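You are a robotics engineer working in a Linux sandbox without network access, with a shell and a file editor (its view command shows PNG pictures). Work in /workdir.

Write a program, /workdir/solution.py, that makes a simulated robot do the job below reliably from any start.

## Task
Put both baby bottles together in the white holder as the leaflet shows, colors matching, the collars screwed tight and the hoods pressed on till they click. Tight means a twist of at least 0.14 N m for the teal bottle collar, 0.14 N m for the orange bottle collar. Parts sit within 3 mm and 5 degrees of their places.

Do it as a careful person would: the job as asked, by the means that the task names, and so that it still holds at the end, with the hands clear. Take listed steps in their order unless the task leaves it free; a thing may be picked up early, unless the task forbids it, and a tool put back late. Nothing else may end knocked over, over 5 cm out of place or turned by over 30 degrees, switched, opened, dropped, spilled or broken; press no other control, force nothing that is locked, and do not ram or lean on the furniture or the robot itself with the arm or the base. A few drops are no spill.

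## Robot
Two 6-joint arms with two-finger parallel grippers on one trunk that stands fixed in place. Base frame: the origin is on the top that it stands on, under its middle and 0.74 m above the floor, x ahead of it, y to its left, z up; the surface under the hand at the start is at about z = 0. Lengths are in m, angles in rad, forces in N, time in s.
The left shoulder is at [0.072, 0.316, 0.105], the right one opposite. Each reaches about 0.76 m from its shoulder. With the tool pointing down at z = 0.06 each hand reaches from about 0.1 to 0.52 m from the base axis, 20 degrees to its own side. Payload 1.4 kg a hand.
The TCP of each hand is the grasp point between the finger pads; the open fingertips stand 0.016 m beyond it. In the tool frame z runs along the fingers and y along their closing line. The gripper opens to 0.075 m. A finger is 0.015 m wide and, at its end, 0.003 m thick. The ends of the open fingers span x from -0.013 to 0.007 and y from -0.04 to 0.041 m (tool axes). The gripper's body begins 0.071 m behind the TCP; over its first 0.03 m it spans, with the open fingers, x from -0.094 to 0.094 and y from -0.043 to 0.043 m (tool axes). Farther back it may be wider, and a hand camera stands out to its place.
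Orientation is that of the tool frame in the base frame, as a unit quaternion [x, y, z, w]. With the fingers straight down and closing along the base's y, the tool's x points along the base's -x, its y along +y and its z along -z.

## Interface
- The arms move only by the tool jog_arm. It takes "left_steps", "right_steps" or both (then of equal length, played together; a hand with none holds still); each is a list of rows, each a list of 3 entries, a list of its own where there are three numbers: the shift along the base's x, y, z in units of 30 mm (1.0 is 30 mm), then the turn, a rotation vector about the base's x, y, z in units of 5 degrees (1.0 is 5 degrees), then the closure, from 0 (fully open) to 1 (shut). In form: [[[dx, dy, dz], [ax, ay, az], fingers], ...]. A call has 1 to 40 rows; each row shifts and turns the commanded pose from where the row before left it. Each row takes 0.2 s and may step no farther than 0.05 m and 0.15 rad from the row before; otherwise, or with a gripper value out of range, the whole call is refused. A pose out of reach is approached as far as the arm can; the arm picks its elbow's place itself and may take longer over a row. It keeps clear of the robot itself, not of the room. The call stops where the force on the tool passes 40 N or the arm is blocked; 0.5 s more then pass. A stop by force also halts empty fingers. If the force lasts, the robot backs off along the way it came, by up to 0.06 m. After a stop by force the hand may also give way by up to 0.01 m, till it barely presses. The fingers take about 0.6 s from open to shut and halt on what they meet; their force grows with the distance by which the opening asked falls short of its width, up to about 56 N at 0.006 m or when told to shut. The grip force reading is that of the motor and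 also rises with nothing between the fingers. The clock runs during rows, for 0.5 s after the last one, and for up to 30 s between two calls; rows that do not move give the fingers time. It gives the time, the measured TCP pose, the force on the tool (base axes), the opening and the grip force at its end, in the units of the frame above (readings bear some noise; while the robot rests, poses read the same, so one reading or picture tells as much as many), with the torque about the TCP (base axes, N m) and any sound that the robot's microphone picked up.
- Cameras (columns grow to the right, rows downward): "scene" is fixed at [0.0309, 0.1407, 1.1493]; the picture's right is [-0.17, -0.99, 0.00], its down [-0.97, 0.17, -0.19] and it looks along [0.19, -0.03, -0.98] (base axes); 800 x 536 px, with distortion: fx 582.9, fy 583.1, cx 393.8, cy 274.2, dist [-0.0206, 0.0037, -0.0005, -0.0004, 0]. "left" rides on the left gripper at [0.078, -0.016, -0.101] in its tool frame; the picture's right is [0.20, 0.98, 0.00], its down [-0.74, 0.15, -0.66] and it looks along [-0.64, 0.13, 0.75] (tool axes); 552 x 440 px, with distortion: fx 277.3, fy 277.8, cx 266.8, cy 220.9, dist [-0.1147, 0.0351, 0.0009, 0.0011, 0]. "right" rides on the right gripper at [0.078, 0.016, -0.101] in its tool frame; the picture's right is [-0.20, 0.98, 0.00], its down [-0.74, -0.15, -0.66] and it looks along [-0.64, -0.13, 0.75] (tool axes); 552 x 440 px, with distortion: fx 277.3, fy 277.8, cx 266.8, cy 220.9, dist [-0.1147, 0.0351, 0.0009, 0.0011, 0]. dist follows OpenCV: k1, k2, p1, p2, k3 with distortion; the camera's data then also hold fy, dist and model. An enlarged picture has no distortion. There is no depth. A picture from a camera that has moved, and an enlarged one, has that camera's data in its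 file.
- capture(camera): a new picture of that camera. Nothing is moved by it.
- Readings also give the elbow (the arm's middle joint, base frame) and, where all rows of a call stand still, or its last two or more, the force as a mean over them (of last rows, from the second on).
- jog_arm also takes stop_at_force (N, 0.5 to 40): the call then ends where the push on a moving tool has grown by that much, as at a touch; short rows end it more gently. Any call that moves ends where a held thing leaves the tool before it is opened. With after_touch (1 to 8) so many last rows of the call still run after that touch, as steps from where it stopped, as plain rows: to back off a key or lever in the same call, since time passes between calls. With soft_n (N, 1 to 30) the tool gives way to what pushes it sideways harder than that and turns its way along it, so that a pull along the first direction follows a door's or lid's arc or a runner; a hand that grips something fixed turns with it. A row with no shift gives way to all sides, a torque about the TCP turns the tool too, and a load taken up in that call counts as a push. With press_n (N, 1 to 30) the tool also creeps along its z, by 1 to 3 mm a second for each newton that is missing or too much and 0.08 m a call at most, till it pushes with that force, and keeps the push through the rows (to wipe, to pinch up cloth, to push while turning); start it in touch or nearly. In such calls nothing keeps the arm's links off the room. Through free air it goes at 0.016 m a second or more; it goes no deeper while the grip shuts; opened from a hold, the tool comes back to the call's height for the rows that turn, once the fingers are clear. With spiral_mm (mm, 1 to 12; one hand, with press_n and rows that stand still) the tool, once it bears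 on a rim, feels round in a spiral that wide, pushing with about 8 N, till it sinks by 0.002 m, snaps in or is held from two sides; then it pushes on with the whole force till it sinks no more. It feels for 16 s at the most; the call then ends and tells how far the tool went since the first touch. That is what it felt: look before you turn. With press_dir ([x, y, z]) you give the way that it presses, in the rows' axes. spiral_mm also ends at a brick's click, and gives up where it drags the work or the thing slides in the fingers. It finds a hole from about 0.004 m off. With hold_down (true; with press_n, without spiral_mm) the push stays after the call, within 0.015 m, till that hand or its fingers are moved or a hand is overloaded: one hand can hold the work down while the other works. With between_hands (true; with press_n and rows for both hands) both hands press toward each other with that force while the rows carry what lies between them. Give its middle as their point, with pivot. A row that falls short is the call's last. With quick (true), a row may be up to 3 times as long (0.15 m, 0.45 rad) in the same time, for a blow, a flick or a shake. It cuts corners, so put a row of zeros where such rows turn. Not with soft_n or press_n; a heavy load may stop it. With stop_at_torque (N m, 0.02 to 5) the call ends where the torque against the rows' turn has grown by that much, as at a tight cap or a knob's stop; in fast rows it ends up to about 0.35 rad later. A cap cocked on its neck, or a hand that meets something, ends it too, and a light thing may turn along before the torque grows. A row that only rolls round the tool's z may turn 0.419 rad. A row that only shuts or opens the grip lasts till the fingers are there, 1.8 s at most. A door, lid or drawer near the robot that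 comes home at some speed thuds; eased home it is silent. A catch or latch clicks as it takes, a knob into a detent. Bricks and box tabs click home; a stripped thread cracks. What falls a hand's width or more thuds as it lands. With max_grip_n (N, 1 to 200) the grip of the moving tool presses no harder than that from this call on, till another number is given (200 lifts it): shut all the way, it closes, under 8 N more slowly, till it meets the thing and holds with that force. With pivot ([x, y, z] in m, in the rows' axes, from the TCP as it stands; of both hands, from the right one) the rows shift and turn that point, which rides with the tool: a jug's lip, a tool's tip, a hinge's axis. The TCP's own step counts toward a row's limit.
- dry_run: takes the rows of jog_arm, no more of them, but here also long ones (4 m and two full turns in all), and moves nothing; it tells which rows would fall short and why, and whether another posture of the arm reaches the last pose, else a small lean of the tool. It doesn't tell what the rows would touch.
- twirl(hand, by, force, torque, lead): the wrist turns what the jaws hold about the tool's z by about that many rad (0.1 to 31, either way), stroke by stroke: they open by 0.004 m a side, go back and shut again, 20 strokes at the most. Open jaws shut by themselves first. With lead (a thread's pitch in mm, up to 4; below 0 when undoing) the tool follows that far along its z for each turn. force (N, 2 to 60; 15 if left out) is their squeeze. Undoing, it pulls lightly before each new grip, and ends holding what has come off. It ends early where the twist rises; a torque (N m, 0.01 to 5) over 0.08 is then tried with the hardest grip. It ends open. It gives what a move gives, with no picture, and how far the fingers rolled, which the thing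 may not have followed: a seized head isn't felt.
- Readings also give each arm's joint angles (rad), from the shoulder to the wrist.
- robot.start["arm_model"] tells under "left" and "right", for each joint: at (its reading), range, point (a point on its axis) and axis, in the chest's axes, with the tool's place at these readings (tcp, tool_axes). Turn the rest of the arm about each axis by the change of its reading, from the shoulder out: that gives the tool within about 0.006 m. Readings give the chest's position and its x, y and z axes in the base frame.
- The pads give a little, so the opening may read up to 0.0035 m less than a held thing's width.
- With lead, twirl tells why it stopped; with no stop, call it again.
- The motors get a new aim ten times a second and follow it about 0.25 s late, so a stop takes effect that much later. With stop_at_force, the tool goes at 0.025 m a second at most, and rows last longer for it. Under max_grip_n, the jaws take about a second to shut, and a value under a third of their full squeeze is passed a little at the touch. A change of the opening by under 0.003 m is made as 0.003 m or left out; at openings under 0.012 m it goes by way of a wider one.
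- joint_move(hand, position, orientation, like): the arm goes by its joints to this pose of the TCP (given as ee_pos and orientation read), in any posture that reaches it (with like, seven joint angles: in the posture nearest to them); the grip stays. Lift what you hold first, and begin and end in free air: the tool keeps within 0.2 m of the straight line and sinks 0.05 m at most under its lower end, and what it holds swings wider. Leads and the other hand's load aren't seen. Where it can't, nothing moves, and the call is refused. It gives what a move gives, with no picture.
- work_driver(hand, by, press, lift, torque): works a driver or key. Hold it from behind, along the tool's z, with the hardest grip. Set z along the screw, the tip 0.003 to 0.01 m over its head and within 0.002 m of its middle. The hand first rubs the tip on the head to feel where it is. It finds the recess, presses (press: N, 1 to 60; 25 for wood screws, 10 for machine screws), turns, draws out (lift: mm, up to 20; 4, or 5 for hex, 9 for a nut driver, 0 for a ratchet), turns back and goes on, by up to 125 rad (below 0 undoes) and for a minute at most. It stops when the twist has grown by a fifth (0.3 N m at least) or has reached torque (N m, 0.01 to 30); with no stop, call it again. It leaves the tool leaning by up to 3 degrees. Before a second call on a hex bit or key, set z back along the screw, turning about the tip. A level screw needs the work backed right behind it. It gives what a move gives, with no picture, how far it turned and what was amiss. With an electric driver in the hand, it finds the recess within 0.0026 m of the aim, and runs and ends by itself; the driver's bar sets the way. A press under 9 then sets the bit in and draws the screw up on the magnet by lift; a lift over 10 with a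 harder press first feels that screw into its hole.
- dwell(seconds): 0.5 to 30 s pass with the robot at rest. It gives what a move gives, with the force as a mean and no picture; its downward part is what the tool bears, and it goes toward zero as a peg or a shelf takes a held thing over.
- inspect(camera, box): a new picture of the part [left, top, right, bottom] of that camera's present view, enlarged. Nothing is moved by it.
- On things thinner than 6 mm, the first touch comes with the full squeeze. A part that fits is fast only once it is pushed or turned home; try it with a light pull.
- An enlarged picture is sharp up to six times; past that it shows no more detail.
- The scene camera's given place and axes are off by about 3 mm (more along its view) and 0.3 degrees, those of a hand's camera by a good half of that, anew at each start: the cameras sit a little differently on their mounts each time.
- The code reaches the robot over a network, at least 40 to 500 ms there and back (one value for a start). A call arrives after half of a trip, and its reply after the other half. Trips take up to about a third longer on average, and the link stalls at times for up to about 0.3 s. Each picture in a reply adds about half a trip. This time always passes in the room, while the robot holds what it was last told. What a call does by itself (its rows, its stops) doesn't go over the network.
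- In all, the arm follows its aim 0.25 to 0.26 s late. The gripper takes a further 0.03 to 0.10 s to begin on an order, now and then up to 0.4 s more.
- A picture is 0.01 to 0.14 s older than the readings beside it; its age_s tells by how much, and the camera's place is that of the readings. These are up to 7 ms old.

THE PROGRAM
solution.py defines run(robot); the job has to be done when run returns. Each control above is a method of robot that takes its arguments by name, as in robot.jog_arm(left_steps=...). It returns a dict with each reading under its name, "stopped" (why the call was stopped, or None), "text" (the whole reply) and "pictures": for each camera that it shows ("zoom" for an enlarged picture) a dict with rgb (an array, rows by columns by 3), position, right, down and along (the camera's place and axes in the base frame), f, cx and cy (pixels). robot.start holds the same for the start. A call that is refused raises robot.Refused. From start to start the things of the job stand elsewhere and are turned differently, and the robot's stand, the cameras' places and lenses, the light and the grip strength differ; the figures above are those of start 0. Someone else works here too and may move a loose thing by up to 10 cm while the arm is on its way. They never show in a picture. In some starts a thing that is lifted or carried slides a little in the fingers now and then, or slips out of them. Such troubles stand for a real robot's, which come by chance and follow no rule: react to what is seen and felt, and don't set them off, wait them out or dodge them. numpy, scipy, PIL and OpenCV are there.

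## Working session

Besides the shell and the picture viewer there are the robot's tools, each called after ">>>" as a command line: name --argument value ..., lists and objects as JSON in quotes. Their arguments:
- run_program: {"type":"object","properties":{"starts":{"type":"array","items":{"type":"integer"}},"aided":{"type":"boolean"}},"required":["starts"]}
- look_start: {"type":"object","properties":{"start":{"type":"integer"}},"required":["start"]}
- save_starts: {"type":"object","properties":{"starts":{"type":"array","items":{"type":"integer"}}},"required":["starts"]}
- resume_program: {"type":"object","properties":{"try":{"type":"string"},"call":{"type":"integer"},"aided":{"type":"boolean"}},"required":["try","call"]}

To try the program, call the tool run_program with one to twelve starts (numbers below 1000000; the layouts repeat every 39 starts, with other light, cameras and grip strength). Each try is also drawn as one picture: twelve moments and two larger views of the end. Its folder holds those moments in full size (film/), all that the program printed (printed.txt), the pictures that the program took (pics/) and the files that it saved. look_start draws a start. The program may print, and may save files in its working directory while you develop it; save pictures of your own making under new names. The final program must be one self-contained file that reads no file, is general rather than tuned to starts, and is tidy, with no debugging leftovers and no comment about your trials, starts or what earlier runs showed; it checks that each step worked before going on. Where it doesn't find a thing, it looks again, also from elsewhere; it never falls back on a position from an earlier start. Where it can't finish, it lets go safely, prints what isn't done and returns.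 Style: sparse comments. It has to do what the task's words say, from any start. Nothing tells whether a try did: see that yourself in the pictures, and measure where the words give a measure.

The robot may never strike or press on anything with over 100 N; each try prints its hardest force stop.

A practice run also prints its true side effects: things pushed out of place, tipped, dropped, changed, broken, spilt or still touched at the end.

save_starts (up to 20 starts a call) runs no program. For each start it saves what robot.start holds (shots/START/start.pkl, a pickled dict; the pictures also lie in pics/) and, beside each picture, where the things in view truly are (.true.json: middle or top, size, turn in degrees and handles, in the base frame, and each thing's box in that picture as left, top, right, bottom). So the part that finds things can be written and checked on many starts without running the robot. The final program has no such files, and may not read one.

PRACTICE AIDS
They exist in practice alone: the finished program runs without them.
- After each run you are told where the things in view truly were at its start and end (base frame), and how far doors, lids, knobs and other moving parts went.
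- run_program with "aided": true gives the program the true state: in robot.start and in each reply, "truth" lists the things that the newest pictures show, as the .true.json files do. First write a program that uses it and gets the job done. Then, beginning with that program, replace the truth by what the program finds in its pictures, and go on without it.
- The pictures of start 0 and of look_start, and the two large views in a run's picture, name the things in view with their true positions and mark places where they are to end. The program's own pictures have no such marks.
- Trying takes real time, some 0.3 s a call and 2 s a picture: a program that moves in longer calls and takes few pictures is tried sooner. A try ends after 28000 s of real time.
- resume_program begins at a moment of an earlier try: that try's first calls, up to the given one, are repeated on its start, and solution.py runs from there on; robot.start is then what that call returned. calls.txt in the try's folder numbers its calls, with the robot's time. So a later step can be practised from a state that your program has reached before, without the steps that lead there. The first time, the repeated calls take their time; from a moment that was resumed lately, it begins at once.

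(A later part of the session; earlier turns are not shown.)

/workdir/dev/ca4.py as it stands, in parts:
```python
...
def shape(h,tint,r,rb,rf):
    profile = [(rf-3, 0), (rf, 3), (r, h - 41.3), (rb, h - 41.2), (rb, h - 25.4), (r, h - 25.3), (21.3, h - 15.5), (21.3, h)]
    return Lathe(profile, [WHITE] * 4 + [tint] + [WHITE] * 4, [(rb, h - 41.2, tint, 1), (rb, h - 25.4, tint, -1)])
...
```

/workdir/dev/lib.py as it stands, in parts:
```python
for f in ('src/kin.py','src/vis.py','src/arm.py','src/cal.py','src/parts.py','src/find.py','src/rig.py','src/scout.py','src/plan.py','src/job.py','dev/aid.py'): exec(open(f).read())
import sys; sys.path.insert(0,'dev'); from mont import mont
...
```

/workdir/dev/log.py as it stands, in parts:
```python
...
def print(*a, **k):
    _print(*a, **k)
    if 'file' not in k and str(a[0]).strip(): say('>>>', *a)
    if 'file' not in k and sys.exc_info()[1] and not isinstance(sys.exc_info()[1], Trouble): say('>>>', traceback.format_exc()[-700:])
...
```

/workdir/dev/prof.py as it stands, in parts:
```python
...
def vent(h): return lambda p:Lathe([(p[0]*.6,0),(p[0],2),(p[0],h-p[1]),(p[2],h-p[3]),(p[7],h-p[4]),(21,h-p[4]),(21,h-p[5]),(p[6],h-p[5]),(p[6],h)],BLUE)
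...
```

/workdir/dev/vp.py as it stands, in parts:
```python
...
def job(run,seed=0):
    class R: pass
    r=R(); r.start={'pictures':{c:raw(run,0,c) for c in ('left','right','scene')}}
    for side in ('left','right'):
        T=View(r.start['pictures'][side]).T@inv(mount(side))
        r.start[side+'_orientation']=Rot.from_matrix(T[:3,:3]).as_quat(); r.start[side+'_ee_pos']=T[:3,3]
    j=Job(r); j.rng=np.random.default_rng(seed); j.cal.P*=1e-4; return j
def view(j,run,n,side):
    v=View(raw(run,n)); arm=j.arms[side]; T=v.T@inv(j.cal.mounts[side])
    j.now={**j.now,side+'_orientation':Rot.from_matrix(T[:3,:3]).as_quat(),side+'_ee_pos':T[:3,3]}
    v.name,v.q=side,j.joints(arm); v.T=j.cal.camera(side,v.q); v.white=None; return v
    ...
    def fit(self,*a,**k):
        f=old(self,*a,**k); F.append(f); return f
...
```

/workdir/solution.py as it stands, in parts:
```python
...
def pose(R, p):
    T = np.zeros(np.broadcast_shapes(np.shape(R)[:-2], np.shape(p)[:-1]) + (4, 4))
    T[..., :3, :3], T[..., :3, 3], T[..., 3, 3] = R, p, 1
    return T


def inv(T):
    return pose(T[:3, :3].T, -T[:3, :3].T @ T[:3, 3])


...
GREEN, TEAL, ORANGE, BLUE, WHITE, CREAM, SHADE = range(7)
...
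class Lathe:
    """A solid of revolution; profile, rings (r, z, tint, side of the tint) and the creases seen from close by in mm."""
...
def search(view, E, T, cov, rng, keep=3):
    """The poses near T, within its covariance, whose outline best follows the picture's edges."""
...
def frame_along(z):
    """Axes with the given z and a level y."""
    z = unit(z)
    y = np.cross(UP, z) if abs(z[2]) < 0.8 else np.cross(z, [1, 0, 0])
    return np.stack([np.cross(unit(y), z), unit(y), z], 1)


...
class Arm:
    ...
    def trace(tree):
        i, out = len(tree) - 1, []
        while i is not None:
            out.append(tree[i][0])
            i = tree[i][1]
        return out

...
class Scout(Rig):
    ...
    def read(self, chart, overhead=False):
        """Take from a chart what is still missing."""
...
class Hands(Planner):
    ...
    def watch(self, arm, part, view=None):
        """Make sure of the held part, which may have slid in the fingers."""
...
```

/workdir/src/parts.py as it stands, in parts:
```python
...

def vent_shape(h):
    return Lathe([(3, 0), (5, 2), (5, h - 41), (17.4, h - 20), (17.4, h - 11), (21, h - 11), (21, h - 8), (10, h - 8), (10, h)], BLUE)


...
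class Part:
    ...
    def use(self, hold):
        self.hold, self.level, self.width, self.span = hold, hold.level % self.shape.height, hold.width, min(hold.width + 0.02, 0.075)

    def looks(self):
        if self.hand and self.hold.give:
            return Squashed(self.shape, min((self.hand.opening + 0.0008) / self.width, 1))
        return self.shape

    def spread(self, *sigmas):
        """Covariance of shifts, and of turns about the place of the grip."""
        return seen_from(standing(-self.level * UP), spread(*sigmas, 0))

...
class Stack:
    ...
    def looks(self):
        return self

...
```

```bash
cd /workdir && python - <<'E'
p='src/parts.py'; s=open(p).read()
a='''def vent_shape(h):
    return Lathe([(3, 0), (5, 2), (5, h - 41), (17.4, h - 20), (17.4, h - 11), (21, h - 11), (21, h - 8), (10, h - 8), (10, h)], BLUE)
'''
b='''def vent_shape(h, held=False):
    """In the fingers, the creases of its flange show how the vent leans."""
    profile = [(3, 0), (5, 2), (5, h - 41), (17.4, h - 20), (17.4, h - 11), (21, h - 11), (21, h - 8), (10, h - 8), (10, h)]
    return Lathe(profile, BLUE, [], [(21, h - 11), (21, h - 8), (10, h)] * held)
'''
assert s.count(a)==1; s=s.replace(a,b)
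a='''    def looks(self):
        if self.hand and self.hold.give:
'''
b='''    def looks(self):
        if self.hand and self.kind == 'vent':
            return vent_shape(1000 * self.shape.height, True)
        if self.hand and self.hold.give:
'''
assert s.count(a)==1; s=s.replace(a,b)
open(p,'w').write(s)
E
./mk && diff solution.py dev/solution_047.py; OMP_NUM_THREADS=1 python dev/vp.py
cat > dev/vq4.py <<'E'
# every held-vent picture of the logged runs (relays and odd holds too): old and new shape through watch()
exec(open('dev/vq.py').read().split("\nif __name__")[0])
def allcases():
    out=[]
    for f in sorted(glob.glob('runs/046*/trace.txt')):
        run=f.split('/')[1]
        P=sorted({int(os.path.basename(p).split('_')[0]) for p in glob.glob(f'runs/{run}/pics/*.png')}-{0})
        for l in open(f):
            m=re.search(r'see (tall|short) vent v(\d+) (\w) (\w+).* in\(([-\d.,]+)\) (-?\d+)',l)
            if m and int(m[2])<=len(P): out.append((run,m[1],P[int(m[2])-1],'left' if m[3]=='l' else 'right',eval(m[5]),int(m[6]),re.findall(r'q([\d.]+)/',l)))
    return out
def two(c):
    run,size,n,side,pos,p,qs=c; j=job(run); vent=j.stacks[size=='tall'].parts[1]; arm=j.arms[side]; arm.opening=0.041
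    v=view(j,run,n,side); M=j.cal.mounts[side]; z=np.array([np.sin(np.radians(p)),0,-np.cos(np.radians(p))]); vent.hand=arm
    best=None
    for hold in vent.holds:
        vent.use(hold); zz=z
        for roll in ([0] if not hold.skew else [hold.skew,-hold.skew]):
            zz=z*np.cos(roll)+np.array([0,np.sin(roll),0]); T=pose(frame_along(zz),np.array(pos)/1000-vent.level*zz)
            f=j.fit(v,vent.shape,inv(M)@T,vent.spread(1,1,1,2,1.5),vent)
            if best is None or f.quality*f.seen**.3>best[0]: best=(f.quality*f.seen**.3,f,T,hold)
    vent.use(best[3]); g=j.fit(v,vent.looks(),inv(M)@best[2],vent.spread(1,1,1,2,1.5),vent)
    return run,size,n,p,best[3].level,best[3].skew,best[1].quality,g.quality,best[1].seen,g.seen
with mp.Pool(2) as p: R=p.map(two,allcases())
A=np.array([r[6:] for r in R]); print(len(R),'q old/new pct 0/5/50',100*np.percentile(A[:,:2],[0,5,50],axis=0).T,'seen',100*np.percentile(A[:,2:],[0,5,50],axis=0).T)
for r in R:
    if r[7]<0.66 or r[7]<r[6]-0.1 or r[4]!=-0.0095: print(*r[:6],*np.round(r[6:],2))
E
OMP_NUM_THREADS=1 python dev/vq4.py
```

```text
725,728c725,726
< def vent_shape(h, held=False):
<     """In the fingers, the creases of its flange show how the vent leans."""
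<     profile = [(3, 0), (5, 2), (5, h - 41), (17.4, h - 20), (17.4, h - 11), (21, h - 11), (21, h - 8), (10, h - 8), (10, h)]
<     return Lathe(profile, BLUE, [], [(21, h - 11), (21, h - 8), (10, h)] * held)
---
> def vent_shape(h):
>     return Lathe([(3, 0), (5, 2), (5, h - 41), (17.4, h - 20), (17.4, h - 11), (21, h - 11), (21, h - 8), (10, h - 8), (10, h)], BLUE)
780,781d777
<         if self.hand and self.kind == 'vent':
<             return vent_shape(1000 * self.shape.height, True)
 | 267 q0.90/0.75 p-53.2 s5 -> -52.4 | 270 q0.75/0.76 p-50.5 s3 q0.72/0.75 p-50.2 s0 -> -51.2
 | 267 q0.90/0.76 p-53.2 s4 q0.88/0.75 p-53.3 s1 -> -52.6 | 270 q0.68/0.77 p-53.2 s0 q0.73/0.75 p-50.2 s0 -> -53.0
 | 267 q0.90/0.76 p-53.2 s3 q0.87/0.76 p-53.3 s1 -> -52.9 | 270 q0.68/0.76 p-53.2 s0 q0.72/0.75 p-50.2 s0 -> -53.1
 | 267 q0.89/0.75 p-53.3 s2 q0.88/0.75 p-53.3 s1 -> -53.3 | 270 q0.67/0.76 p-53.3 s0 q0.74/0.75 p-50.2 s0 -> -51.6
 | 267 q0.90/0.75 p-53.2 s5 -> -52.4 | 270 q0.69/0.76 p-53.1 s1 q0.73/0.75 p-50.2 s0 -> -52.8
 | 267 q0.90/0.76 p-53.2 s4 q0.88/0.75 p-53.4 s1 -> -52.6 | 270 q0.68/0.76 p-53.2 s0 q0.73/0.76 p-50.2 s0 -> -51.3
 | 267 q0.90/0.76 p-53.2 s3 q0.87/0.76 p-53.3 s1 -> -52.9 | 270 q0.73/0.76 p-50.7 s5 q0.72/0.75 p-50.2 s0 -> -51.6
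 | 267 q0.89/0.76 p-53.3 s2 q0.88/0.76 p-53.3 s1 -> -53.2 | 270 q0.73/0.76 p-50.7 s6 q0.73/0.75 p-50.2 s0 -> -51.7
 | 267 q0.90/0.75 p-53.2 s5 -> -52.4 | 270 q0.69/0.76 p-53.1 s1 q0.73/0.75 p-50.2 s0 -> -52.8
 | 267 q0.90/0.76 p-53.2 s4 q0.87/0.76 p-53.3 s1 -> -52.6 | 270 q0.75/0.76 p-50.5 s4 q0.72/0.75 p-50.2 s0 -> -51.4
 | 267 q0.89/0.76 p-53.2 s3 q0.88/0.76 p-53.3 s1 -> -52.9 | 270 q0.68/0.76 p-53.2 s0 q0.73/0.75 p-50.2 s0 -> -51.4
 | 267 q0.89/0.76 p-53.3 s2 q0.88/0.76 p-53.3 s1 -> -53.2 | 270 q0.68/0.75 p-53.2 s0 q0.68/0.76 p-53.3 s0 -> -53.2
93 q old/new pct 0/5/50 [[32.6 40.4 80.3]
 [37.6 50.6 75.8]] seen [[59.4 60.  85.3]
 [60.8 63.6 83.3]]
046_start152 tall 239 -61 -0.0095 0.0 0.55 0.63 0.69 0.71
046_start152 tall 247 -61 -0.0095 0.0 0.45 0.55 0.68 0.71
046_start152 short 267 -80 -0.05 0.0 0.4 0.38 1.0 1.0
046_start152 short 270 -81 -0.05 0.0 0.42 0.4 1.0 1.0
046_start152 short 303 -52 -0.0095 0.0 0.48 0.54 0.93 0.9
046_start152 short 309 -53 -0.0095 0.0 0.33 0.45 0.94 0.93
046_start153 short 271 -51 -0.0095 0.0 0.51 0.62 0.88 0.87
046_start173 short 196 60 -0.0095 0.0 0.86 0.73 0.81 0.84
046_start173 short 228 -51 -0.0095 0.0 0.6 0.65 0.89 0.87
046_start173 short 236 -51 -0.0095 0.0 0.36 0.51 0.89 0.87
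046_start173 tall 256 70 -0.0095 0.0 0.87 0.75 0.89 0.88
046_start173 tall 292 -46 -0.0095 0.0 0.57 0.62 0.75 0.79
046_start173 tall 298 -46 -0.0095 0.0 0.43 0.54 0.75 0.78
046_start175 tall 274 -77 -0.0095 0.0 0.54 0.65 0.6 0.64
046_start175 short 292 40 -0.05 0.0 1.0 0.89 1.0 1.0
046_start175 short 296 40 -0.05 0.0 0.99 0.87 1.0 1.0
046_start175 short 352 -72 -0.0095 0.0 0.41 0.51 0.89 0.86
046_start176 tall 210 -61 -0.0095 0.0 0.5 0.62 0.66 0.69
046_start176 short 301 -72 -0.0095 0.0 0.53 0.62 0.88 0.85
046_start176 short 310 -72 -0.0095 0.0 0.37 0.5 0.88 0.85
046_start179 tall 232 -87 -0.0095 0.0 0.43 0.52 0.6 0.62
046_start179 short 299 -62 -0.0095 0.0 0.54 0.6 0.86 0.83
046_start192 tall 215 -70 -0.0095 0.0 0.59 0.65 0.63 0.66
046_start192 short 279 -48 -0.0095 0.0 0.53 0.62 0.91 0.9
046_start196 tall 226 -88 -0.0095 0.0 0.57 0.63 0.62 0.64
046_start196 tall 232 -88 -0.0095 0.0 0.38 0.48 0.62 0.61
046_start196 short 256 60 -0.0095 0.0 0.85 0.75 0.77 0.84
046_start196 short 292 -39 -0.0095 0.0 0.45 0.54 0.92 0.9
```

```bash
cd /workdir && cp solution.py dev/solution_048.py && (OMP_NUM_THREADS=1 timeout 550 python dev/sim.py 11 2>&1 | tail -5) && ./mk dev/log.py
```

```text
11 432 calls 590s cpu 13s Both bottles are together.
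```

>>> run_program --starts '[160,169,170,171,172,174]' --aided true

```text
start 160: the program ran to its end; ended at 1141 s after 606 calls; force stops 0; side effects: none; picture: runs/048_start160/film.png
truly, at the start (base frame, m): bottle holder middle [0.183, -0.102, 0.016], turned -8.0 degrees; tall baby bottle middle [0.364, 0.331, 0.07], turned 124.0 degrees; long vent tube middle [0.379, -0.069, 0.013], turned 63.0 degrees; wide teat middle [0.285, 0.054, 0.019], turned -6.0 degrees; short baby bottle middle [0.165, 0.089, 0.045], turned 66.0 degrees; short vent tube middle [0.207, 0.236, 0.013], turned -40.0 degrees; wide teat middle [0.252, 0.131, 0.019], turned 94.0 degrees; teal bottle collar middle [0.341, -0.266, 0.01], turned 100.0 degrees; teal bottle hood middle [0.428, -0.231, 0.024], turned -33.0 degrees; orange bottle collar middle [0.117, -0.466, 0.01], turned -91.0 degrees; orange bottle hood middle [0.501, -0.417, 0.024], turned 67.0 degrees; drying stand middle [0.41, 0.135, 0.023], turned -90.0 degrees; leaflet middle [0.593, -0.074, 0.133], turned -89.0 degrees; pink button rim middle [0.315, -0.64, 0.012], turned -90.0 degrees; blue button rim middle [0.245, -0.64, 0.012], turned -90.0 degrees; orange button rim middle [0.385, -0.71, 0.012], turned -90.0 degrees
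truly, at the end (base frame, m): bottle holder middle [0.183, -0.102, 0.016], turned -8.0 degrees; tall baby bottle middle [0.131, -0.096, 0.076], turned -45.0 degrees; long vent tube middle [0.131, -0.097, 0.087], turned -55.0 degrees; short baby bottle middle [0.233, -0.109, 0.051], turned 87.0 degrees; short vent tube middle [0.234, -0.109, 0.062], turned 57.0 degrees; teal bottle collar middle [0.131, -0.096, 0.145], turned 130.0 degrees; teal bottle hood middle [0.131, -0.096, 0.17], turned 64.0 degrees; orange bottle collar middle [0.233, -0.109, 0.095], turned 11.0 degrees; orange bottle hood middle [0.233, -0.109, 0.12], turned 107.0 degrees; blue button rim middle [0.245, -0.64, 0.012], turned -90.0 degrees; pink button rim middle [0.315, -0.64, 0.012], turned -90.0 degrees; purple button rim middle [0.245, -0.71, 0.012], turned -90.0 degrees; red button rim middle [0.315, -0.71, 0.012], turned -90.0 degrees; orange button rim middle [0.385, -0.71, 0.012], turned -90.0 degrees

start 169: the program ran to its end; ended at 1023 s after 559 calls; force stops 0; side effects: none; picture: runs/048_start169/film.png
truly, at the start (base frame, m): bottle holder middle [0.255, -0.099, 0.016], turned -90.0 degrees; tall baby bottle middle [0.204, 0.341, 0.07], turned -60.0 degrees; long vent tube middle [0.131, 0.04, 0.013], turned -159.0 degrees; wide teat middle [0.494, 0.2, 0.019], turned -180.0 degrees; short baby bottle middle [0.317, 0.078, 0.045], turned -52.0 degrees; short vent tube middle [0.172, 0.211, 0.013], turned 99.0 degrees; wide teat middle [0.369, -0.186, 0.019], turned 99.0 degrees; teal bottle collar middle [0.308, -0.365, 0.01], turned 13.0 degrees; teal bottle hood middle [0.172, -0.496, 0.024], turned 93.0 degrees; orange bottle collar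 middle [0.205, -0.344, 0.01], turned -164.0 degrees; orange bottle hood middle [0.395, -0.376, 0.024], turned 2.0 degrees; drying stand middle [0.41, 0.135, 0.023], turned -90.0 degrees; leaflet middle [0.577, -0.077, 0.133], turned -90.0 degrees; pink button rim middle [0.315, -0.64, 0.012], turned -90.0 degrees; blue button rim middle [0.245, -0.64, 0.012], turned -90.0 degrees; orange button rim middle [0.385, -0.71, 0.012], turned -90.0 degrees
truly, at the end (base frame, m): bottle holder middle [0.254, -0.1, 0.016], turned -91.0 degrees; tall baby bottle middle [0.255, -0.048, 0.076], turned 115.0 degrees; long vent tube middle [0.256, -0.049, 0.087], turned 30.0 degrees; short baby bottle middle [0.252, -0.15, 0.051], turned -145.0 degrees; short vent tube middle [0.252, -0.15, 0.062], turned -9.0 degrees; wide teat middle [0.256, -0.049, 0.168], turned 55.0 degrees; teal bottle collar middle [0.255, -0.048, 0.145], turned 50.0 degrees; teal bottle hood middle [0.255, -0.048, 0.17], turned 143.0 degrees; orange bottle collar middle [0.252, -0.15, 0.095], turned 122.0 degrees; orange bottle hood middle [0.252, -0.15, 0.12], turned 23.0 degrees; red button rim middle [0.315, -0.71, 0.012], turned -90.0 degrees; orange button rim middle [0.385, -0.71, 0.012], turned -90.0 degrees

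start 170: the program ran to its end; ended at 298 s after 97 calls; force stops 0; side effects: none; picture: runs/048_start170/film.png
truly, at the start (base frame, m): bottle holder middle [0.297, 0.067, 0.016], turned -92.0 degrees; tall baby bottle middle [0.173, 0.342, 0.07], turned 113.0 degrees; long vent tube middle [0.255, 0.239, 0.013], turned 65.0 degrees; wide teat middle [0.414, 0.127, 0.019], turned 34.0 degrees; short baby bottle middle [0.187, 0.04, 0.045], turned 35.0 degrees; short vent tube middle [0.354, 0.492, 0.017], turned 38.0 degrees; wide teat middle [0.571, 0.455, 0.019], turned -109.0 degrees; teal bottle collar middle [0.234, -0.093, 0.01], turned -88.0 degrees; teal bottle hood middle [0.12, -0.196, 0.024], turned 180.0 degrees; orange bottle collar middle [0.347, -0.121, 0.01], turned -62.0 degrees; orange bottle hood middle [0.461, -0.146, 0.024], turned -118.0 degrees; pink button rim middle [0.315, -0.44, 0.012], turned -90.0 degrees; orange button rim middle [0.385, -0.51, 0.012], turned -90.0 degrees; drying stand middle [0.41, 0.335, 0.023], turned -90.0 degrees; purple button rim middle [0.245, -0.51, 0.012], turned -90.0 degrees; green button rim middle [0.385, -0.58, 0.012], turned -90.0 degrees
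truly, at the end (base frame, m): bottle holder middle [0.297, 0.067, 0.016], turned -92.0 degrees; tall baby bottle middle [0.173, 0.342, 0.07], turned 113.0 degrees; long vent tube middle [0.255, 0.239, 0.013], turned 65.0 degrees; wide teat middle [0.414, 0.127, 0.019], turned 34.0 degrees; short baby bottle middle [0.187, 0.04, 0.045], turned 35.0 degrees; short vent tube middle [0.354, 0.492, 0.017], turned 38.0 degrees; wide teat middle [0.571, 0.455, 0.019], turned -109.0 degrees; teal bottle collar middle [0.234, -0.093, 0.01], turned -88.0 degrees; teal bottle hood middle [0.12, -0.196, 0.024], turned 180.0 degrees; orange bottle collar middle [0.347, -0.121, 0.01], turned -62.0 degrees; orange bottle hood middle [0.461, -0.146, 0.024], turned -118.0 degrees; leaflet middle [0.589, 0.161, 0.133], turned -92.0 degrees

start 171: the program ran to its end; ended at 878 s after 560 calls; force stops 0; side effects: none; picture: runs/048_start171/film.png
truly, at the start (base frame, m): bottle holder middle [0.303, -0.139, 0.016], turned -4.0 degrees; tall baby bottle middle [0.216, 0.207, 0.07], turned 51.0 degrees; long vent tube middle [0.613, 0.223, 0.013], turned -155.0 degrees; wide teat middle [0.159, -0.005, 0.019], turned -171.0 degrees; short baby bottle middle [0.29, -0.019, 0.045], turned -38.0 degrees; short vent tube middle [0.341, 0.317, 0.013], turned 117.0 degrees; wide teat middle [0.271, 0.114, 0.019], turned 171.0 degrees; teal bottle collar middle [0.299, -0.387, 0.01], turned -17.0 degrees; teal bottle hood middle [0.436, -0.323, 0.024], turned -49.0 degrees; orange bottle collar middle [0.116, -0.152, 0.01], turned -176.0 degrees; orange bottle hood middle [0.4, -0.428, 0.024], turned 2.0 degrees; drying stand middle [0.41, 0.135,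 0.023], turned -90.0 degrees; leaflet middle [0.603, -0.1, 0.133], turned -90.0 degrees; pink button rim middle [0.315, -0.64, 0.012], turned -90.0 degrees; blue button rim middle [0.245, -0.64, 0.012], turned -90.0 degrees; orange button rim middle [0.385, -0.71, 0.012], turned -90.0 degrees
truly, at the end (base frame, m): bottle holder middle [0.303, -0.139, 0.016], turned -5.0 degrees; tall baby bottle middle [0.25, -0.135, 0.076], turned -94.0 degrees; long vent tube middle [0.251, -0.134, 0.087], turned -42.0 degrees; short baby bottle middle [0.353, -0.143, 0.051], turned -170.0 degrees; short vent tube middle [0.353, -0.143, 0.062], turned -152.0 degrees; teal bottle collar middle [0.251, -0.135, 0.145], turned -111.0 degrees; teal bottle hood middle [0.251, -0.135, 0.17], turned -49.0 degrees; orange bottle collar middle [0.353, -0.143, 0.095], turned 130.0 degrees; orange bottle hood middle [0.353, -0.143, 0.12], turned 52.0 degrees; blue button rim middle [0.245, -0.64, 0.012], turned -90.0 degrees; pink button rim middle [0.315, -0.64, 0.012], turned -90.0 degrees; purple button rim middle [0.245, -0.71, 0.012], turned -90.0 degrees; red button rim middle [0.315, -0.71, 0.012], turned -90.0 degrees; orange button rim middle [0.385, -0.71, 0.012], turned -90.0 degrees

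start 172: the program ran to its end; ended at 992 s after 612 calls; force stops 0; side effects: none; picture: runs/048_start172/film.png
truly, at the start (base frame, m): bottle holder middle [0.149, -0.027, 0.016], turned 115.0 degrees; tall baby bottle middle [0.367, 0.56, 0.07], turned -160.0 degrees; long vent tube middle [0.367, 0.013, 0.013], turned 177.0 degrees; wide teat middle [0.29, 0.12, 0.019], turned -47.0 degrees; short baby bottle middle [0.299, 0.455, 0.045], turned -79.0 degrees; short vent tube middle [0.379, 0.487, 0.013], turned 95.0 degrees; wide teat middle [0.208, 0.446, 0.019], turned 138.0 degrees; teal bottle collar middle [0.197, -0.265, 0.01], turned -104.0 degrees; teal bottle hood middle [0.332, -0.109, 0.024], turned 80.0 degrees; orange bottle collar middle [0.258, 0.273, 0.01], turned 111.0 degrees; orange bottle hood middle [0.378, -0.295, 0.024], turned 160.0 degrees; pink button rim middle [0.315, -0.44, 0.012], turned -90.0 degrees; orange button rim middle [0.385, -0.51, 0.012], turned -90.0 degrees; red button rim middle [0.315, -0.51, 0.012], turned -90.0 degrees; purple button rim middle [0.245, -0.51, 0.012], turned -90.0 degrees; drying stand middle [0.41, 0.335, 0.023], turned -90.0 degrees
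truly, at the end (base frame, m): bottle holder middle [0.149, -0.027, 0.016], turned 115.0 degrees; tall baby bottle middle [0.17, -0.074, 0.076], turned -146.0 degrees; long vent tube middle [0.17, -0.074, 0.087], turned 160.0 degrees; short baby bottle middle [0.129, 0.02, 0.051], turned 83.0 degrees; short vent tube middle [0.128, 0.02, 0.062], turned 91.0 degrees; teal bottle collar middle [0.17, -0.074, 0.145], turned 110.0 degrees; teal bottle hood middle [0.17, -0.074, 0.17], turned 110.0 degrees; orange bottle collar middle [0.129, 0.02, 0.095], turned -117.0 degrees; orange bottle hood middle [0.129, 0.02, 0.12], turned -100.0 degrees; blue button rim middle [0.245, -0.44, 0.012], turned -90.0 degrees; purple button rim middle [0.245, -0.51, 0.012], turned -90.0 degrees; pink button rim middle [0.315, -0.44, 0.012], turned -90.0 degrees; red button rim middle [0.315, -0.51, 0.012], turned -90.0 degrees; yellow button rim middle [0.245, -0.58, 0.012], turned -90.0 degrees; teal button rim middle [0.315, -0.58, 0.012], turned -90.0 degrees; orange button rim middle [0.385, -0.51, 0.012], turned -90.0 degrees

start 174: the program ran to its end; ended at 1360 s after 767 calls; force stops 0; side effects: none; picture: runs/048_start174/film.png
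truly, at the start (base frame, m): bottle holder middle [0.32, -0.094, 0.016], turned -78.0 degrees; tall baby bottle middle [0.589, 0.249, 0.07], turned -85.0 degrees; long vent tube middle [0.242, 0.289, 0.013], turned 146.0 degrees; wide teat middle [0.133, 0.044, 0.019], turned 177.0 degrees; short baby bottle middle [0.171, -0.045, 0.045], turned -124.0 degrees; short vent tube middle [0.514, 0.31, 0.013], turned -4.0 degrees; wide teat middle [0.35, 0.449, 0.019], turned 157.0 degrees; teal bottle collar middle [0.138, -0.16, 0.01], turned 58.0 degrees; teal bottle hood middle [0.26, -0.43, 0.024], turned 159.0 degrees; orange bottle collar middle [0.153, -0.355, 0.01], turned -105.0 degrees; orange bottle hood middle [0.316, -0.3, 0.024], turned 126.0 degrees; drying stand middle [0.41, 0.235, 0.023], turned -90.0 degrees; pink button rim middle [0.315, -0.54, 0.012], turned -90.0 degrees; blue button rim middle [0.245, -0.54, 0.012], turned -90.0 degrees; leaflet middle [0.605, -0.059, 0.133], turned -89.0 degrees; orange button rim middle [0.385, -0.61, 0.012], turned -90.0 degrees
truly, at the end (base frame, m): bottle holder middle [0.32, -0.094, 0.016], turned -78.0 degrees; tall baby bottle middle [0.311, -0.044, 0.076], turned -51.0 degrees; long vent tube middle [0.311, -0.045, 0.087], turned 120.0 degrees; short baby bottle middle [0.33, -0.144, 0.051], turned -82.0 degrees; short vent tube middle [0.329, -0.144, 0.062], turned 143.0 degrees; teal bottle collar middle [0.311, -0.044, 0.145], turned -135.0 degrees; teal bottle hood middle [0.311, -0.044, 0.17], turned -60.0 degrees; orange bottle collar middle [0.33, -0.144, 0.095], turned -64.0 degrees; orange bottle hood middle [0.33, -0.144, 0.12], turned -133.0 degrees; blue button rim middle [0.245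, -0.54, 0.012], turned -90.0 degrees; purple button rim middle [0.245, -0.61, 0.012], turned -90.0 degrees; yellow button rim middle [0.245, -0.68, 0.012], turned -90.0 degrees; teal button rim middle [0.315, -0.68, 0.012], turned -90.0 degrees; green button rim middle [0.385, -0.68, 0.012], turned -90.0 degrees; drying stand middle [0.41, 0.235, 0.023], turned -90.0 degrees
```

```bash
cd /workdir; cat runs/048_start170/printed.txt | head -30; cut -c1-220 runs/048_start170/trace.txt | head -120; for s in 160 169 171 172 174; do echo == $s; grep -v '^ *$' runs/048_start$s/printed.txt; done
```

```text
Trouble: the arm does not get there
Trouble: the arm does not get there
Trouble: the arm does not get there
Trouble: the arm does not get there
Trouble: the arm does not get there
Trouble: the arm does not get there
Trouble: the arm does not get there
Trouble: the arm does not get there
Trouble: the arm does not get there
Trouble: the arm does not get there
Trouble: the arm does not get there
Trouble: the arm does not get there
Not done: the short bottle is not on the orange side; the short vent is not on the orange side; the teat is not on the orange side; the orange collar is not on the orange side; the orange hood is not on the orange side; the tall bottle is not on the teal side; the tall vent is not on the teal side; the teat is not on the teal side; the teal collar is not on the teal side; the teal hood is not on the teal side
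                                                                                                                                                                                                                                                                                                                                                                                                                                                                                                                                                                                                                                                                                                                                                                                                                                                                                                                                                                                                                                                                                                                                                                                                                                                                                                                                                                                                                                                                                                                                                                                                                                                                                                                                                                                                                                                                                                                                                                                                                                                                                                                                                                                                                                                                                                                                                                                                                                                                                                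                                                                                                                                                                                                                                                                                                                                                                                                                                                                                                                                                                                                                        
   2    2 survey
   4    8  overview
  13   19   leaflets scene ['1.76(587,157)', '1.49(601,-804)'] 
  13   19   read chart1 4s h1.00 s0.86 others 20 missing: ['short bottle', 'short vent', 'teat', 'orange collar', 'orange hood', 'tall bottle', 'tall vent', 'teat', 'teal collar', 'teal hood'] guess: []
  19   37  holder v6 s True  q1.00/1.00 s0 (293,61) err(-4,-6)
  19   37  calibrate L
  22   42   holder v7 l True  q1.00/1.00 s2 (291,61) err(-6,-6)
  25   52   holder v8 l True  q1.00/0.98 s3 (289,62) err(-8,-5)
  28   61   holder v9 l True  q0.97/0.95 s0 (289,61) err(-8,-6)
  31   68   holder v10 l True  q1.00/0.98 s4 (289,62) err(-8,-5)
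  34   76   holder v11 l True  q1.00/0.89 s4 (288,62) err(-9,-5)
  37   83   holder v12 l True  q1.00/1.00 s3 (288,62) err(-9,-5)
  37   83   -> True
  38   88  calibrate R
  41   94   holder v13 r True  q1.00/1.00 s4 (291,64) err(-6,-3)
  44  104   holder v14 r True  q1.00/1.00 s2 (292,64) err(-5,-3)
  47  114   holder v15 r True  q1.00/1.00 s6 (292,64) err(-5,-3)
  50  121   holder v16 r True  q0.98/0.96 s7 (293,64) err(-4,-3)
  53  128   holder v17 r True  q0.89/0.90 s6 (293,64) err(-4,-3)
  56  138   holder v18 r True  q0.99/1.00 s4 (293,64) err(-4,-3)
  56  138   -> True
  59  146  holder v19 s True  q1.00/1.00 s0 (293,64) err(-4,-3)
  59  146  overview
  67  156   leaflets scene ['1.76(585,160)', '1.49(602,-798)'] (589,161)
  75  167   leaflets scene ['1.75(585,160)', '1.49(602,-798)'] (589,161)
  75  167   read chart2 15s h1.00 s0.86 others 14 missing: ['short bottle'] guess: ['short bottle(243,-755)', 'short bottle(350,-843)', 'short bottle(359,-806)', 'short bottle(306,-736)', 'short bottle(306,-736)', 'short
  75  167    + short vent (348,491,14) t78 err(-6,-1,-3) T74
  75  167    + teat (409,128,19) t0 err(-5,1,-0) T0
  75  167    + orange collar (346,-123,10) t0 err(-1,-2,0) T0
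  75  167    + orange hood (456,-149,24) t0 err(-5,-3,0) T0
  75  167    + tall bottle (168,339,70) t0 err(-5,-3,0) T0
  75  167    + tall vent (250,236,13) t83 err(-5,-3,0) T83
  75  167    + teat (565,453,19) t0 err(-6,-2,-0) T0
  75  167    + teal collar (230,-95,10) t0 err(-4,-2,-0) T0
  75  167    + teal hood (117,-198,24) t0 err(-3,-2,0) T0
  75  167 >>> Trouble: the arm does not get there
  77  194 survey
  77  194 >>> Trouble: the arm does not get there
  79  204 survey
  79  204 >>> Trouble: the arm does not get there
  81  214 survey
  81  214 >>> Trouble: the arm does not get there
  83  224 survey
  83  224 >>> Trouble: the arm does not get there
  85  235 survey
  85  235 >>> Trouble: the arm does not get there
  87  245 survey
  87  245 >>> Trouble: the arm does not get there
  89  255 survey
  89  255 >>> Trouble: the arm does not get there
  91  265 survey
  91  265 >>> Trouble: the arm does not get there
  93  276 >>> Trouble: the arm does not get there
  95  287 >>> Trouble: the arm does not get there
  97  298 >>> Trouble: the arm does not get there
  97  298 >>> Not done: the short bottle is not on the orange side; the short vent is not on the orange side; the teat is not on the orange side; the orange collar is not on the orange side; the orange hood is not on the
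  97  298 end 311 MB
== 160
Both bottles are together.
== 169
Both bottles are together.
== 171
Both bottles are together.
== 172
Both bottles are together.
== 174
Trouble: the teat is not where it was
Trouble: the teal collar does not go down
Trouble: no way to get the orange collar to its place
Both bottles are together.
```

View /workdir/runs/048_start170/film.png

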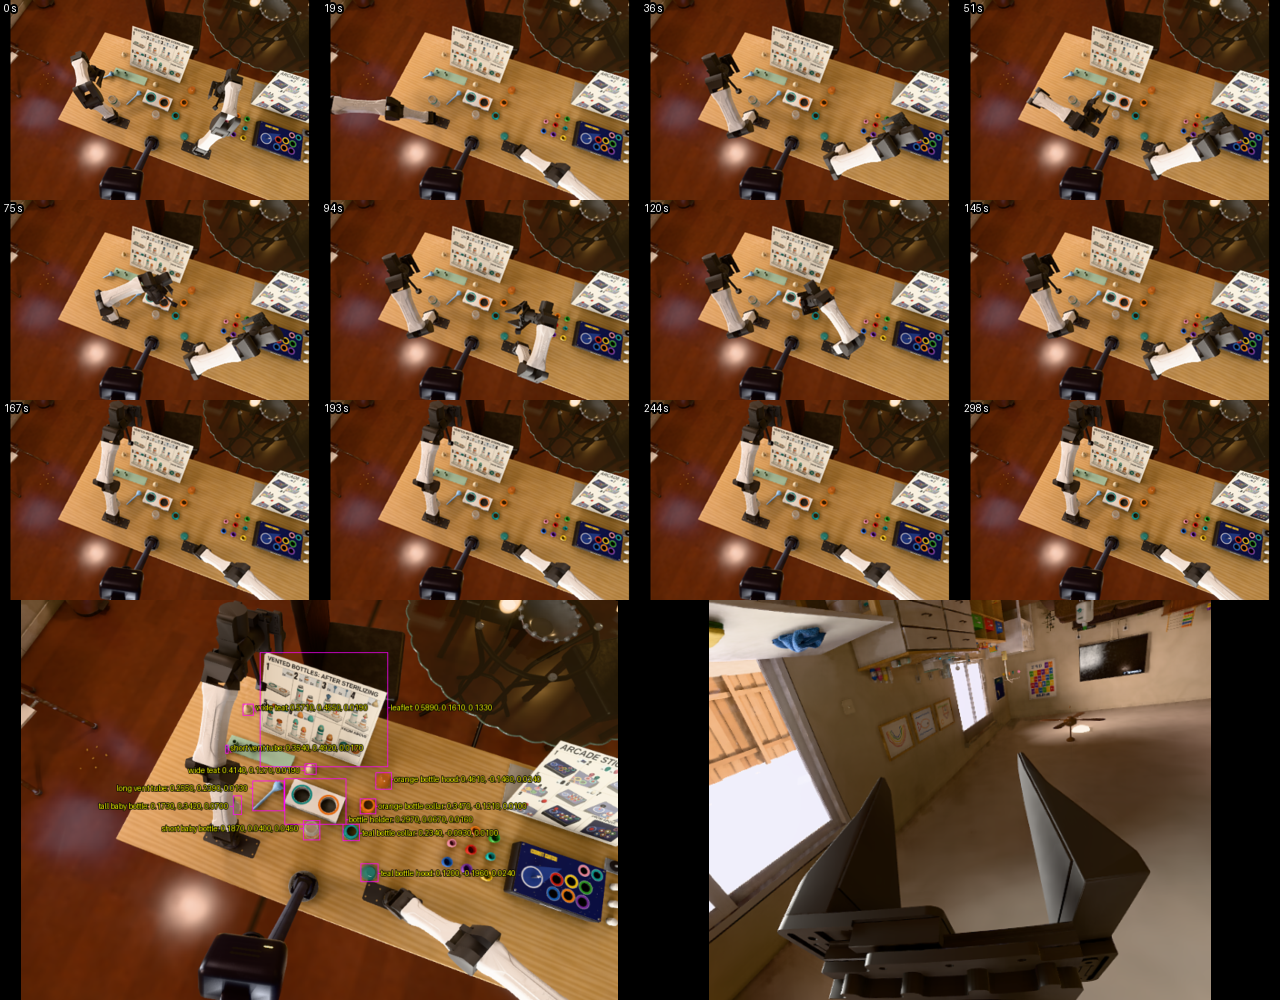

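```bash
cd /workdir && ls runs/048_start170/v | grep -v jpg; cat res; cat dev/td8.py | head -60; cat src/find.py
```

```text
chart1.npz
chart2.npz
state2.bin
state77.bin
state79.bin
state81.bin
state83.bin
state85.bin
state87.bin
state89.bin
state91.bin
#!/bin/sh
# res RUNFOLDER CALL [extra files]: build a solution that goes on from that state
cd /workdir; d=$1; c=$2; shift; shift
python -c "import base64;print('\nSTATE = (%r, $c)' % base64.b64encode(open('runs/$d/v/state$c.bin','rb').read()))" > dev/_state.py
./mk "$@" dev/log.py dev/_state.py
exec(open('dev/td.py').read().split("if __name__")[0])
NAMES={'tall bottle':'tall baby bottle','short bottle':'short baby bottle','tall vent':'long vent tube','short vent':'short vent tube','teat':'wide teat'}
tname=lambda p:NAMES.get(p.name) or p.name.replace(' ',' bottle ')
def report(job,c,th):
    s=' '.join('%s%.2f'%(k[0],v) for k,v in job.shares.items())+' pegs%d cl%d'%(len(job.pegs),len(job.others))
    def err(name,T,h):
        mid=carry(T,[0,0,h/2]); o=min([o for o in th if o['name']==name],key=lambda o:np.linalg.norm(o['centre']-mid))
        return 1000*np.linalg.norm(o['centre']-mid),abs(min(o['tilt'],180-o['tilt'])-np.degrees(np.arccos(abs(T[2,2]).clip(0,1)))) if T[2,2]>-.9 else 180
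    for p in job.parts:
        nm=p.name[0]+p.kind[:2]
        if p.T is None:
            vis=min(c.known[tuple(np.clip(c.project(carry(truthT(o),p.outline())).astype(int),0,[1899,999]).T[::-1])].mean() for o in th if o['name']==tname(p))
            g=[err(tname(p),x.T,p.shape.height) for x in job.guesses if x.name==p.name]
            s+=' %s:%s'%(nm,'MISS' if vis>.85 else 'hid')+''.join('?(%.0f,%.0f)'%e for e in g)
        else:
            d,a=err(tname(p),p.T,p.shape.height)
            if d>18 or a>15: s+=' %s!BAD(%.0f,%.0f)'%(nm,d,a)
    return s
if __name__=='__main__':
  for n in map(int,sys.argv[1:]):
    t0=time.time(); job,c=chart(n); job.calibrated=True; job.read(c,True); print(n,report(job,c,truth_of(n)),'%.0fs'%(time.time()-t0),flush=True)
    for b in job.others:
        P=carry(b.T,np.array([[x,y,0] for x,y in((-1,-1),(-1,1),(1,1),(1,-1))])*b.half); cv2.polylines(c.rgb,[c.project(P*[1,1,0]).astype(np.int32)],True,(255,0,255),2)
    for p in job.parts:
        if p.T is not None: draw(c.rgb,c,p.shape,inv(c.T)@p.T,(0,255,255))
    cv2.imwrite('/tmp/d%d.png'%n,cv2.resize(c.rgb[150:,50:1850],None,fx=.5,fy=.5,interpolation=cv2.INTER_AREA)[...,::-1])


def ramp(x, lo, hi):
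    return np.clip((x - lo) / (hi - lo), 0, 1)


def placed(x, y, heading):
    return pose(rot(np.multiply.outer(heading, UP)), np.stack(np.broadcast_arrays(x, y, 0.0), -1))


def flat(T):
    return placed(*T[:2, 3], np.arctan2(T[1, 0], T[0, 0]))


class Sheet:
    """A flat shape given by its corners."""

    def __init__(self, corners, tint):
        self.corners = C = np.array(corners, float)
        sides = zip(C, np.roll(C, -1, 0))
        self.E = np.vstack([line_edge(a, b, unit((a + b) / 2 - C.mean(0)), tint, int(np.linalg.norm(b - a) / 0.006)) for a, b in sides])

    def edges(self, eye):
        return self.E

    def fill(self, view, image, T):
        """The mean of the image over the sheet at each pose T, less what lies round its border."""
        (u, v), (a, b, _, d) = np.mgrid[-1:11, -1:9].reshape(2, -1, 1), self.corners
        P = (a + (b - a) * (u + 0.5) / 10 + (d - a) * (v + 0.5) / 8) @ np.swapaxes(T[:, :3, :3], 1, 2) + T[:, None, :3, 3]
        return sample(image, view.project(P)) @ np.where((u % 11 < 10) & (v % 9 < 8), 1, -0.7).ravel() / 80


LEAFLET = Sheet([[0, -0.21, 0.006], [0, 0.21, 0.006], [0.15, 0.21, 0.267], [0.15, -0.21, 0.267]], WHITE)
STAND = Sheet([[-0.135, -0.034, 0.006], [0.135, -0.034, 0.006], [0.135, 0.034, 0.006], [-0.135, 0.034, 0.006]], GREEN)


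def papery(view):
    """How much each pixel looks like printed paper: light, finely patterned and less brown than the table."""
    light, cold = view.logs(1)[..., 1], view.logs(2)[..., 2] - view.logs(2)[..., 0]
    table = view.project(np.mgrid[0.1:0.5:0.02, -0.3:0.3:0.02, 0:1].reshape(3, -1).T)
    brown = np.median(sample(cold, table[view.inside(table)][None]))
    grain = cv2.GaussianBlur(np.abs(light - cv2.GaussianBlur(light, (0, 0), 3)), (0, 0), 5)
    return ramp(cold - brown, 0.1, 0.35) * ramp(light, 3.6, 4.1) * (0.3 + 0.7 * ramp(grain, 0.012, 0.035))


class Chart(View):
    """Pictures from one place, joined as if taken straight down, a pixel to a millimetre of the table."""
    FAR, LEFT, SIZE = 0.95, 0.95, (1900, 1000)
    EITHER, HUE = np.float32([0, 0, 0.1, 0, 0, 0.3, 1]), 0.0

    def __init__(self, camera, eye):
        super().__init__(dict(rgb=np.zeros((*self.SIZE[::-1], 3), np.uint8), f=eye[2] * 1000, position=eye,
                              cx=(self.LEFT - eye[1]) * 1000, cy=(self.FAR - eye[0]) * 1000,
                              right=[0, -1, 0], down=[-1, 0, 0], along=[0, 0, -1]))
        self.camera, self.known = camera, np.zeros((self.h, self.w), bool)

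    def add(self, view, balls):
        """Fill in what the view shows past the balls."""
        K = lambda v: np.array([[v.f, 0, v.c[0]], [0, v.f, v.c[1]], [0, 0, 1]])
        H = K(self) @ self.T[:3, :3].T @ view.T[:3, :3] @ np.linalg.inv(K(view))
        ahead = np.add.outer(*(np.arange(n) * g for n, g in zip(self.SIZE[::-1], np.linalg.inv(H)[2, 1::-1]))) > -np.linalg.inv(H)[2, 2]
        new = (cv2.warpPerspective(view.past(balls), H, self.SIZE, flags=cv2.INTER_NEAREST) > 0) & ahead & ~self.known
        self.rgb[new] = cv2.warpPerspective(view.rgb, H, self.SIZE, flags=cv2.INTER_CUBIC)[new]
        self.known |= new

    def colour(self):
        """Maps of how much each pixel looks like each tint, judged against the table around it."""
        self.sure = cv2.erode(self.known.astype(np.uint8), np.ones((7, 7), np.uint8)).astype(np.float32)
        C = cv2.transform(self.logs(1), np.array([[1, -1, 0], [0, -1, 1], [0, 1, 0]]))
        grain = cv2.GaussianBlur(np.abs(C[..., 2] - cv2.GaussianBlur(C[..., 2], (0, 0), 4)), (0, 0), 3)
        small, sure, middle = C[::4, ::4], self.sure[::4, ::4] > 0, np.s_[108:212, 112:362]
        table = wood = np.median(small[middle][sure[middle]] if sure[middle].sum() > 100 else small[sure], 0)
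        vivid = float(np.clip(-wood[1] / 0.58, 0.85, 2.5))
        for sigma, within in ((15, [0.1, 0.25, 0.6]), (12, [0.05, 0.1, 0.5])):
            bare = (sure & (np.abs(small - table) < np.multiply(within, vivid)).all(2)).astype(np.float32)
            blur = lambda image: cv2.GaussianBlur(image, (0, 0), sigma)
            table = (blur(small * bare[..., None]) + 1e-3 * wood) / (blur(bare) + 1e-3)[..., None]
        C -= cv2.resize(table.astype(np.float32), self.SIZE)
        C /= np.float32([vivid ** 0.5, vivid, 1])
        red, blue, light = np.moveaxis(C, 2, 0)
        pale, cold, lit = blue - 2 * red - 0.2 * light, ramp(-red, 0.27, 0.37), ramp(light, -1.0, -0.7)
        mild = (1 - cold) * ramp(-red, -0.3, -0.15) * lit
        self.maps = {TEAL: ramp(-red - blue, -0.05, 0.2) * ramp(-red, 0.3, 0.5),
                     ORANGE: ramp(red, 0.06, 0.18) * ramp(1.5 * np.minimum(red, 0.3) - blue, 0.35, 0.5),
                     BLUE: ramp(blue + red, 0.0, 0.12) * ramp(blue, 0.3, 0.5) * ramp(-red, 0.22, 0.34),
                     GREEN: cold * ramp(red, -0.8, -0.6) * ramp(-blue, -0.62, -0.5) * ramp(blue, 0.08, 0.25) * lit,
                     WHITE: ramp(pale, 0.2, 0.45) * mild, CREAM: ramp(pale, 0.08, 0.22) * mild}
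        for image in self.maps.values():
            image *= self.sure
        self.odd = (np.hypot(red, blue) > 0.4).astype(np.float32) * lit * self.sure
        self.busy = ramp(grain, 0.025, 0.05) * ramp(-np.hypot(red, blue), -0.5, -0.35) * self.sure
        top = np.argwhere(cv2.morphologyEx(bare, cv2.MORPH_OPEN, np.ones((9, 9))))
        self.table = np.zeros_like(self.sure, np.uint8)
        if len(top):
            cv2.fillPoly(self.table, [cv2.convexHull(4 * top[:, ::-1].astype(np.int32))], 1)
        for image in (self.odd, self.busy, self.maps[ORANGE]):
            image *= self.table
        self.near = cv2.dilate(self.table, np.ones((121, 121)))

    def shed(self):
        """Free the colour maps."""
        self.blurs, self.maps, self.odd, self.busy = {}, {}, None, None

    def on_table(self, p):
        return -0.1 < p[0] < 0.8 and sample(self.near, self.project([[[*p[:2], 0]]]))[0, 0] > 0.5

    def bare(self, P):
        """Whether the points (m, n, 3) lie over the table, 0.05 m or more from its edge."""
        return sample(cv2.erode(self.table, np.ones((101, 101))), self.project(P * [1, 1, 0])) > 0.5

    def clutter(self, width):
        """Outlines of the patches that are not table and are that many mm wide at least."""
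        odd = cv2.morphologyEx(self.odd, cv2.MORPH_CLOSE, np.ones((width // 6, width // 6))) > 0.5
        odd = cv2.morphologyEx(odd.astype(np.uint8), cv2.MORPH_OPEN, np.ones((width, width)))
        return cv2.findContours(odd, cv2.RETR_EXTERNAL, cv2.CHAIN_APPROX_SIMPLE)[0]

    def plain(self, points):
        """Whether the chart shows an even ground at all the points."""
        uv = self.project(points)[None]
        return sample(self.sure, uv).min() > 0.5 and np.ptp(sample(self.logs(1), uv)[..., 1]) < 0.2

    def tube_ends(self, T):
        """Whether a blue tube along the z of T ends at its origin; None if that is hidden."""
        uv = self.project(carry(T, np.outer([0.04, 0.012, -0.014, -0.028], UP)))[None]
        stem, tip, *beyond = sample(cv2.dilate(self.maps[BLUE], np.ones((5, 5))), uv)[0]
        if sample(self.sure, uv)[0, 1:3].min() > 0.5:
            return bool(tip >= 0.4 * stem and min(beyond) < 0.3)

    def hidden(self, P):
        return sample(self.sure, self.project(P)[None])[0] < 0.5

    def outline(self, shape, T):
        T = inv(self.T) @ T
        E = shape.edges(inv(T)[:3, 3])
        E = E[E[:, 9] != SHADE]
        uv, n, C = image_edges(self, E, T)
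        weight = np.linalg.norm(self.pixel(C + 0.001 * E[:, 3:6] @ T[:3, :3].T) - uv, axis=1)
        return uv, n, E[:, 9].astype(int), weight, self.T[2, 3] - C[:, 2].mean()

    def hull(self, points):
        return cv2.convexHull(np.clip(self.project(points), -5000, 5000).astype(np.int32))

    def cover(self, hull, grow):
        for image in (self.sure, self.odd, self.busy, *self.maps.values()):
            cv2.fillPoly(image, [hull], 0)
            cv2.polylines(image, [hull], True, 0, 2 * grow)

    def seeds(self, tint, size):
        """Pixels amid patches of the tint that are about that many mm wide."""
        image = np.maximum(self.maps[tint], 0.6 * self.busy) if tint == CREAM else self.maps[tint]
        small = cv2.resize(image, None, fx=0.25, fy=0.25, interpolation=cv2.INTER_AREA)
        small = cv2.GaussianBlur(small, (0, 0), size / 12) - cv2.GaussianBlur(small, (0, 0), size / 5)
        peaks = (small == cv2.dilate(small, np.ones((int(size / 8) * 2 + 1,) * 2))) & (small > 0.05)
        uv = np.argwhere(peaks)[:, ::-1] * 4 + 1.5
        return uv[np.argsort(-small[peaks])]

    def slide(self, shape, T, reach, step):
        """How well its tints fill the shape's outline at best, and where, when it is slid over the table from T."""
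        uv, n, tints, weight, height = self.outline(shape, T)
        shifts = np.stack(np.meshgrid(*[np.arange(-reach, reach + 1, step)] * 2), -1).reshape(-1, 1, 2)
        score = np.zeros(len(shifts))
        for tint in np.unique(tints):
            pick = np.flatnonzero(tints == tint)[::2]
            inner, outer = (sample(self.maps[tint], uv[pick] + shifts + n[pick] * d * step) for d in (-1.0, 0.8))
            edge = self.edginess(uv[pick] + shifts, n[pick], tint, 2.0) * sample(self.sure, uv[pick] + shifts)
            score += (inner * (1 - outer) + edge) @ weight[pick] / weight.sum()
        best = np.argmax(score)
        return score[best], shifted(T, np.r_[-shifts[best, 0, ::-1], 0] * (self.T[2, 3] - height) / self.f)

    def support(self, shape, T):
        """Share of the visible outline that the picture bears out, that outline's length and its share of the whole."""
        uv, n, tints, weight, _ = self.outline(shape, T)
        seen = weight * sample(self.sure, uv[None])[0]
        edge = np.clip(responses(self, uv, n, tints, 1.3, 2).max(1), 0, None) ** 2
        inner = uv - np.multiply.outer([3, 6], n)
        fill = np.choose(tints, [sample(self.maps[tint], inner).max(0) for tint in range(SHADE)])
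        return seen @ ((0.5 + 0.5 * fill) * edge / (edge + 0.07 ** 2)) / (seen.sum() + 1e-9), seen.sum(), seen.sum() / weight.sum()

    def match(self, shape, tint, rest, size, reach, step, turns, rng, most=8):
        """Sightings (share borne out, length and share of the outline seen, pose) of a shape that rests on the table in the given way."""
        round = isinstance(shape, Lathe)
        middle = carry(rest, shape.edges(9 * UP)[:, :3]).mean(0)
        spots = [p for p in self.at_height(self.seeds(tint, size), middle[2]) if self.on_table(p)]
        found, out = [], []
        for spot in spots[:most]:
            starts = placed(*spot[:2], turns[:1] if round and abs(rest[2, 2]) > 0.99 else turns) @ shifted(rest, -middle * [1, 1, 0])
            found.append(max((self.slide(shape, T, reach, step) for T in starts), key=lambda s: s[0]))
        for score, T in sorted(found, key=lambda s: -s[0])[:4]:
            if score > 0.15:
                T = self.slide(shape, T, reach // 2, step)[1]
                cov = loose(T, step, 1.0, np.degrees(turns[1] - turns[0]) / 2, 0.3, round)
                T = self.T @ Fit(self, shape, inv(self.T) @ T, cov, self.hidden, rng).T
                share, length, seen = self.support(shape, T)
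                if seen > 0.4:
                    out.append((share, length, seen, T))
        return sorted(out, key=lambda s: -s[1] * (s[0] - 0.3))
```

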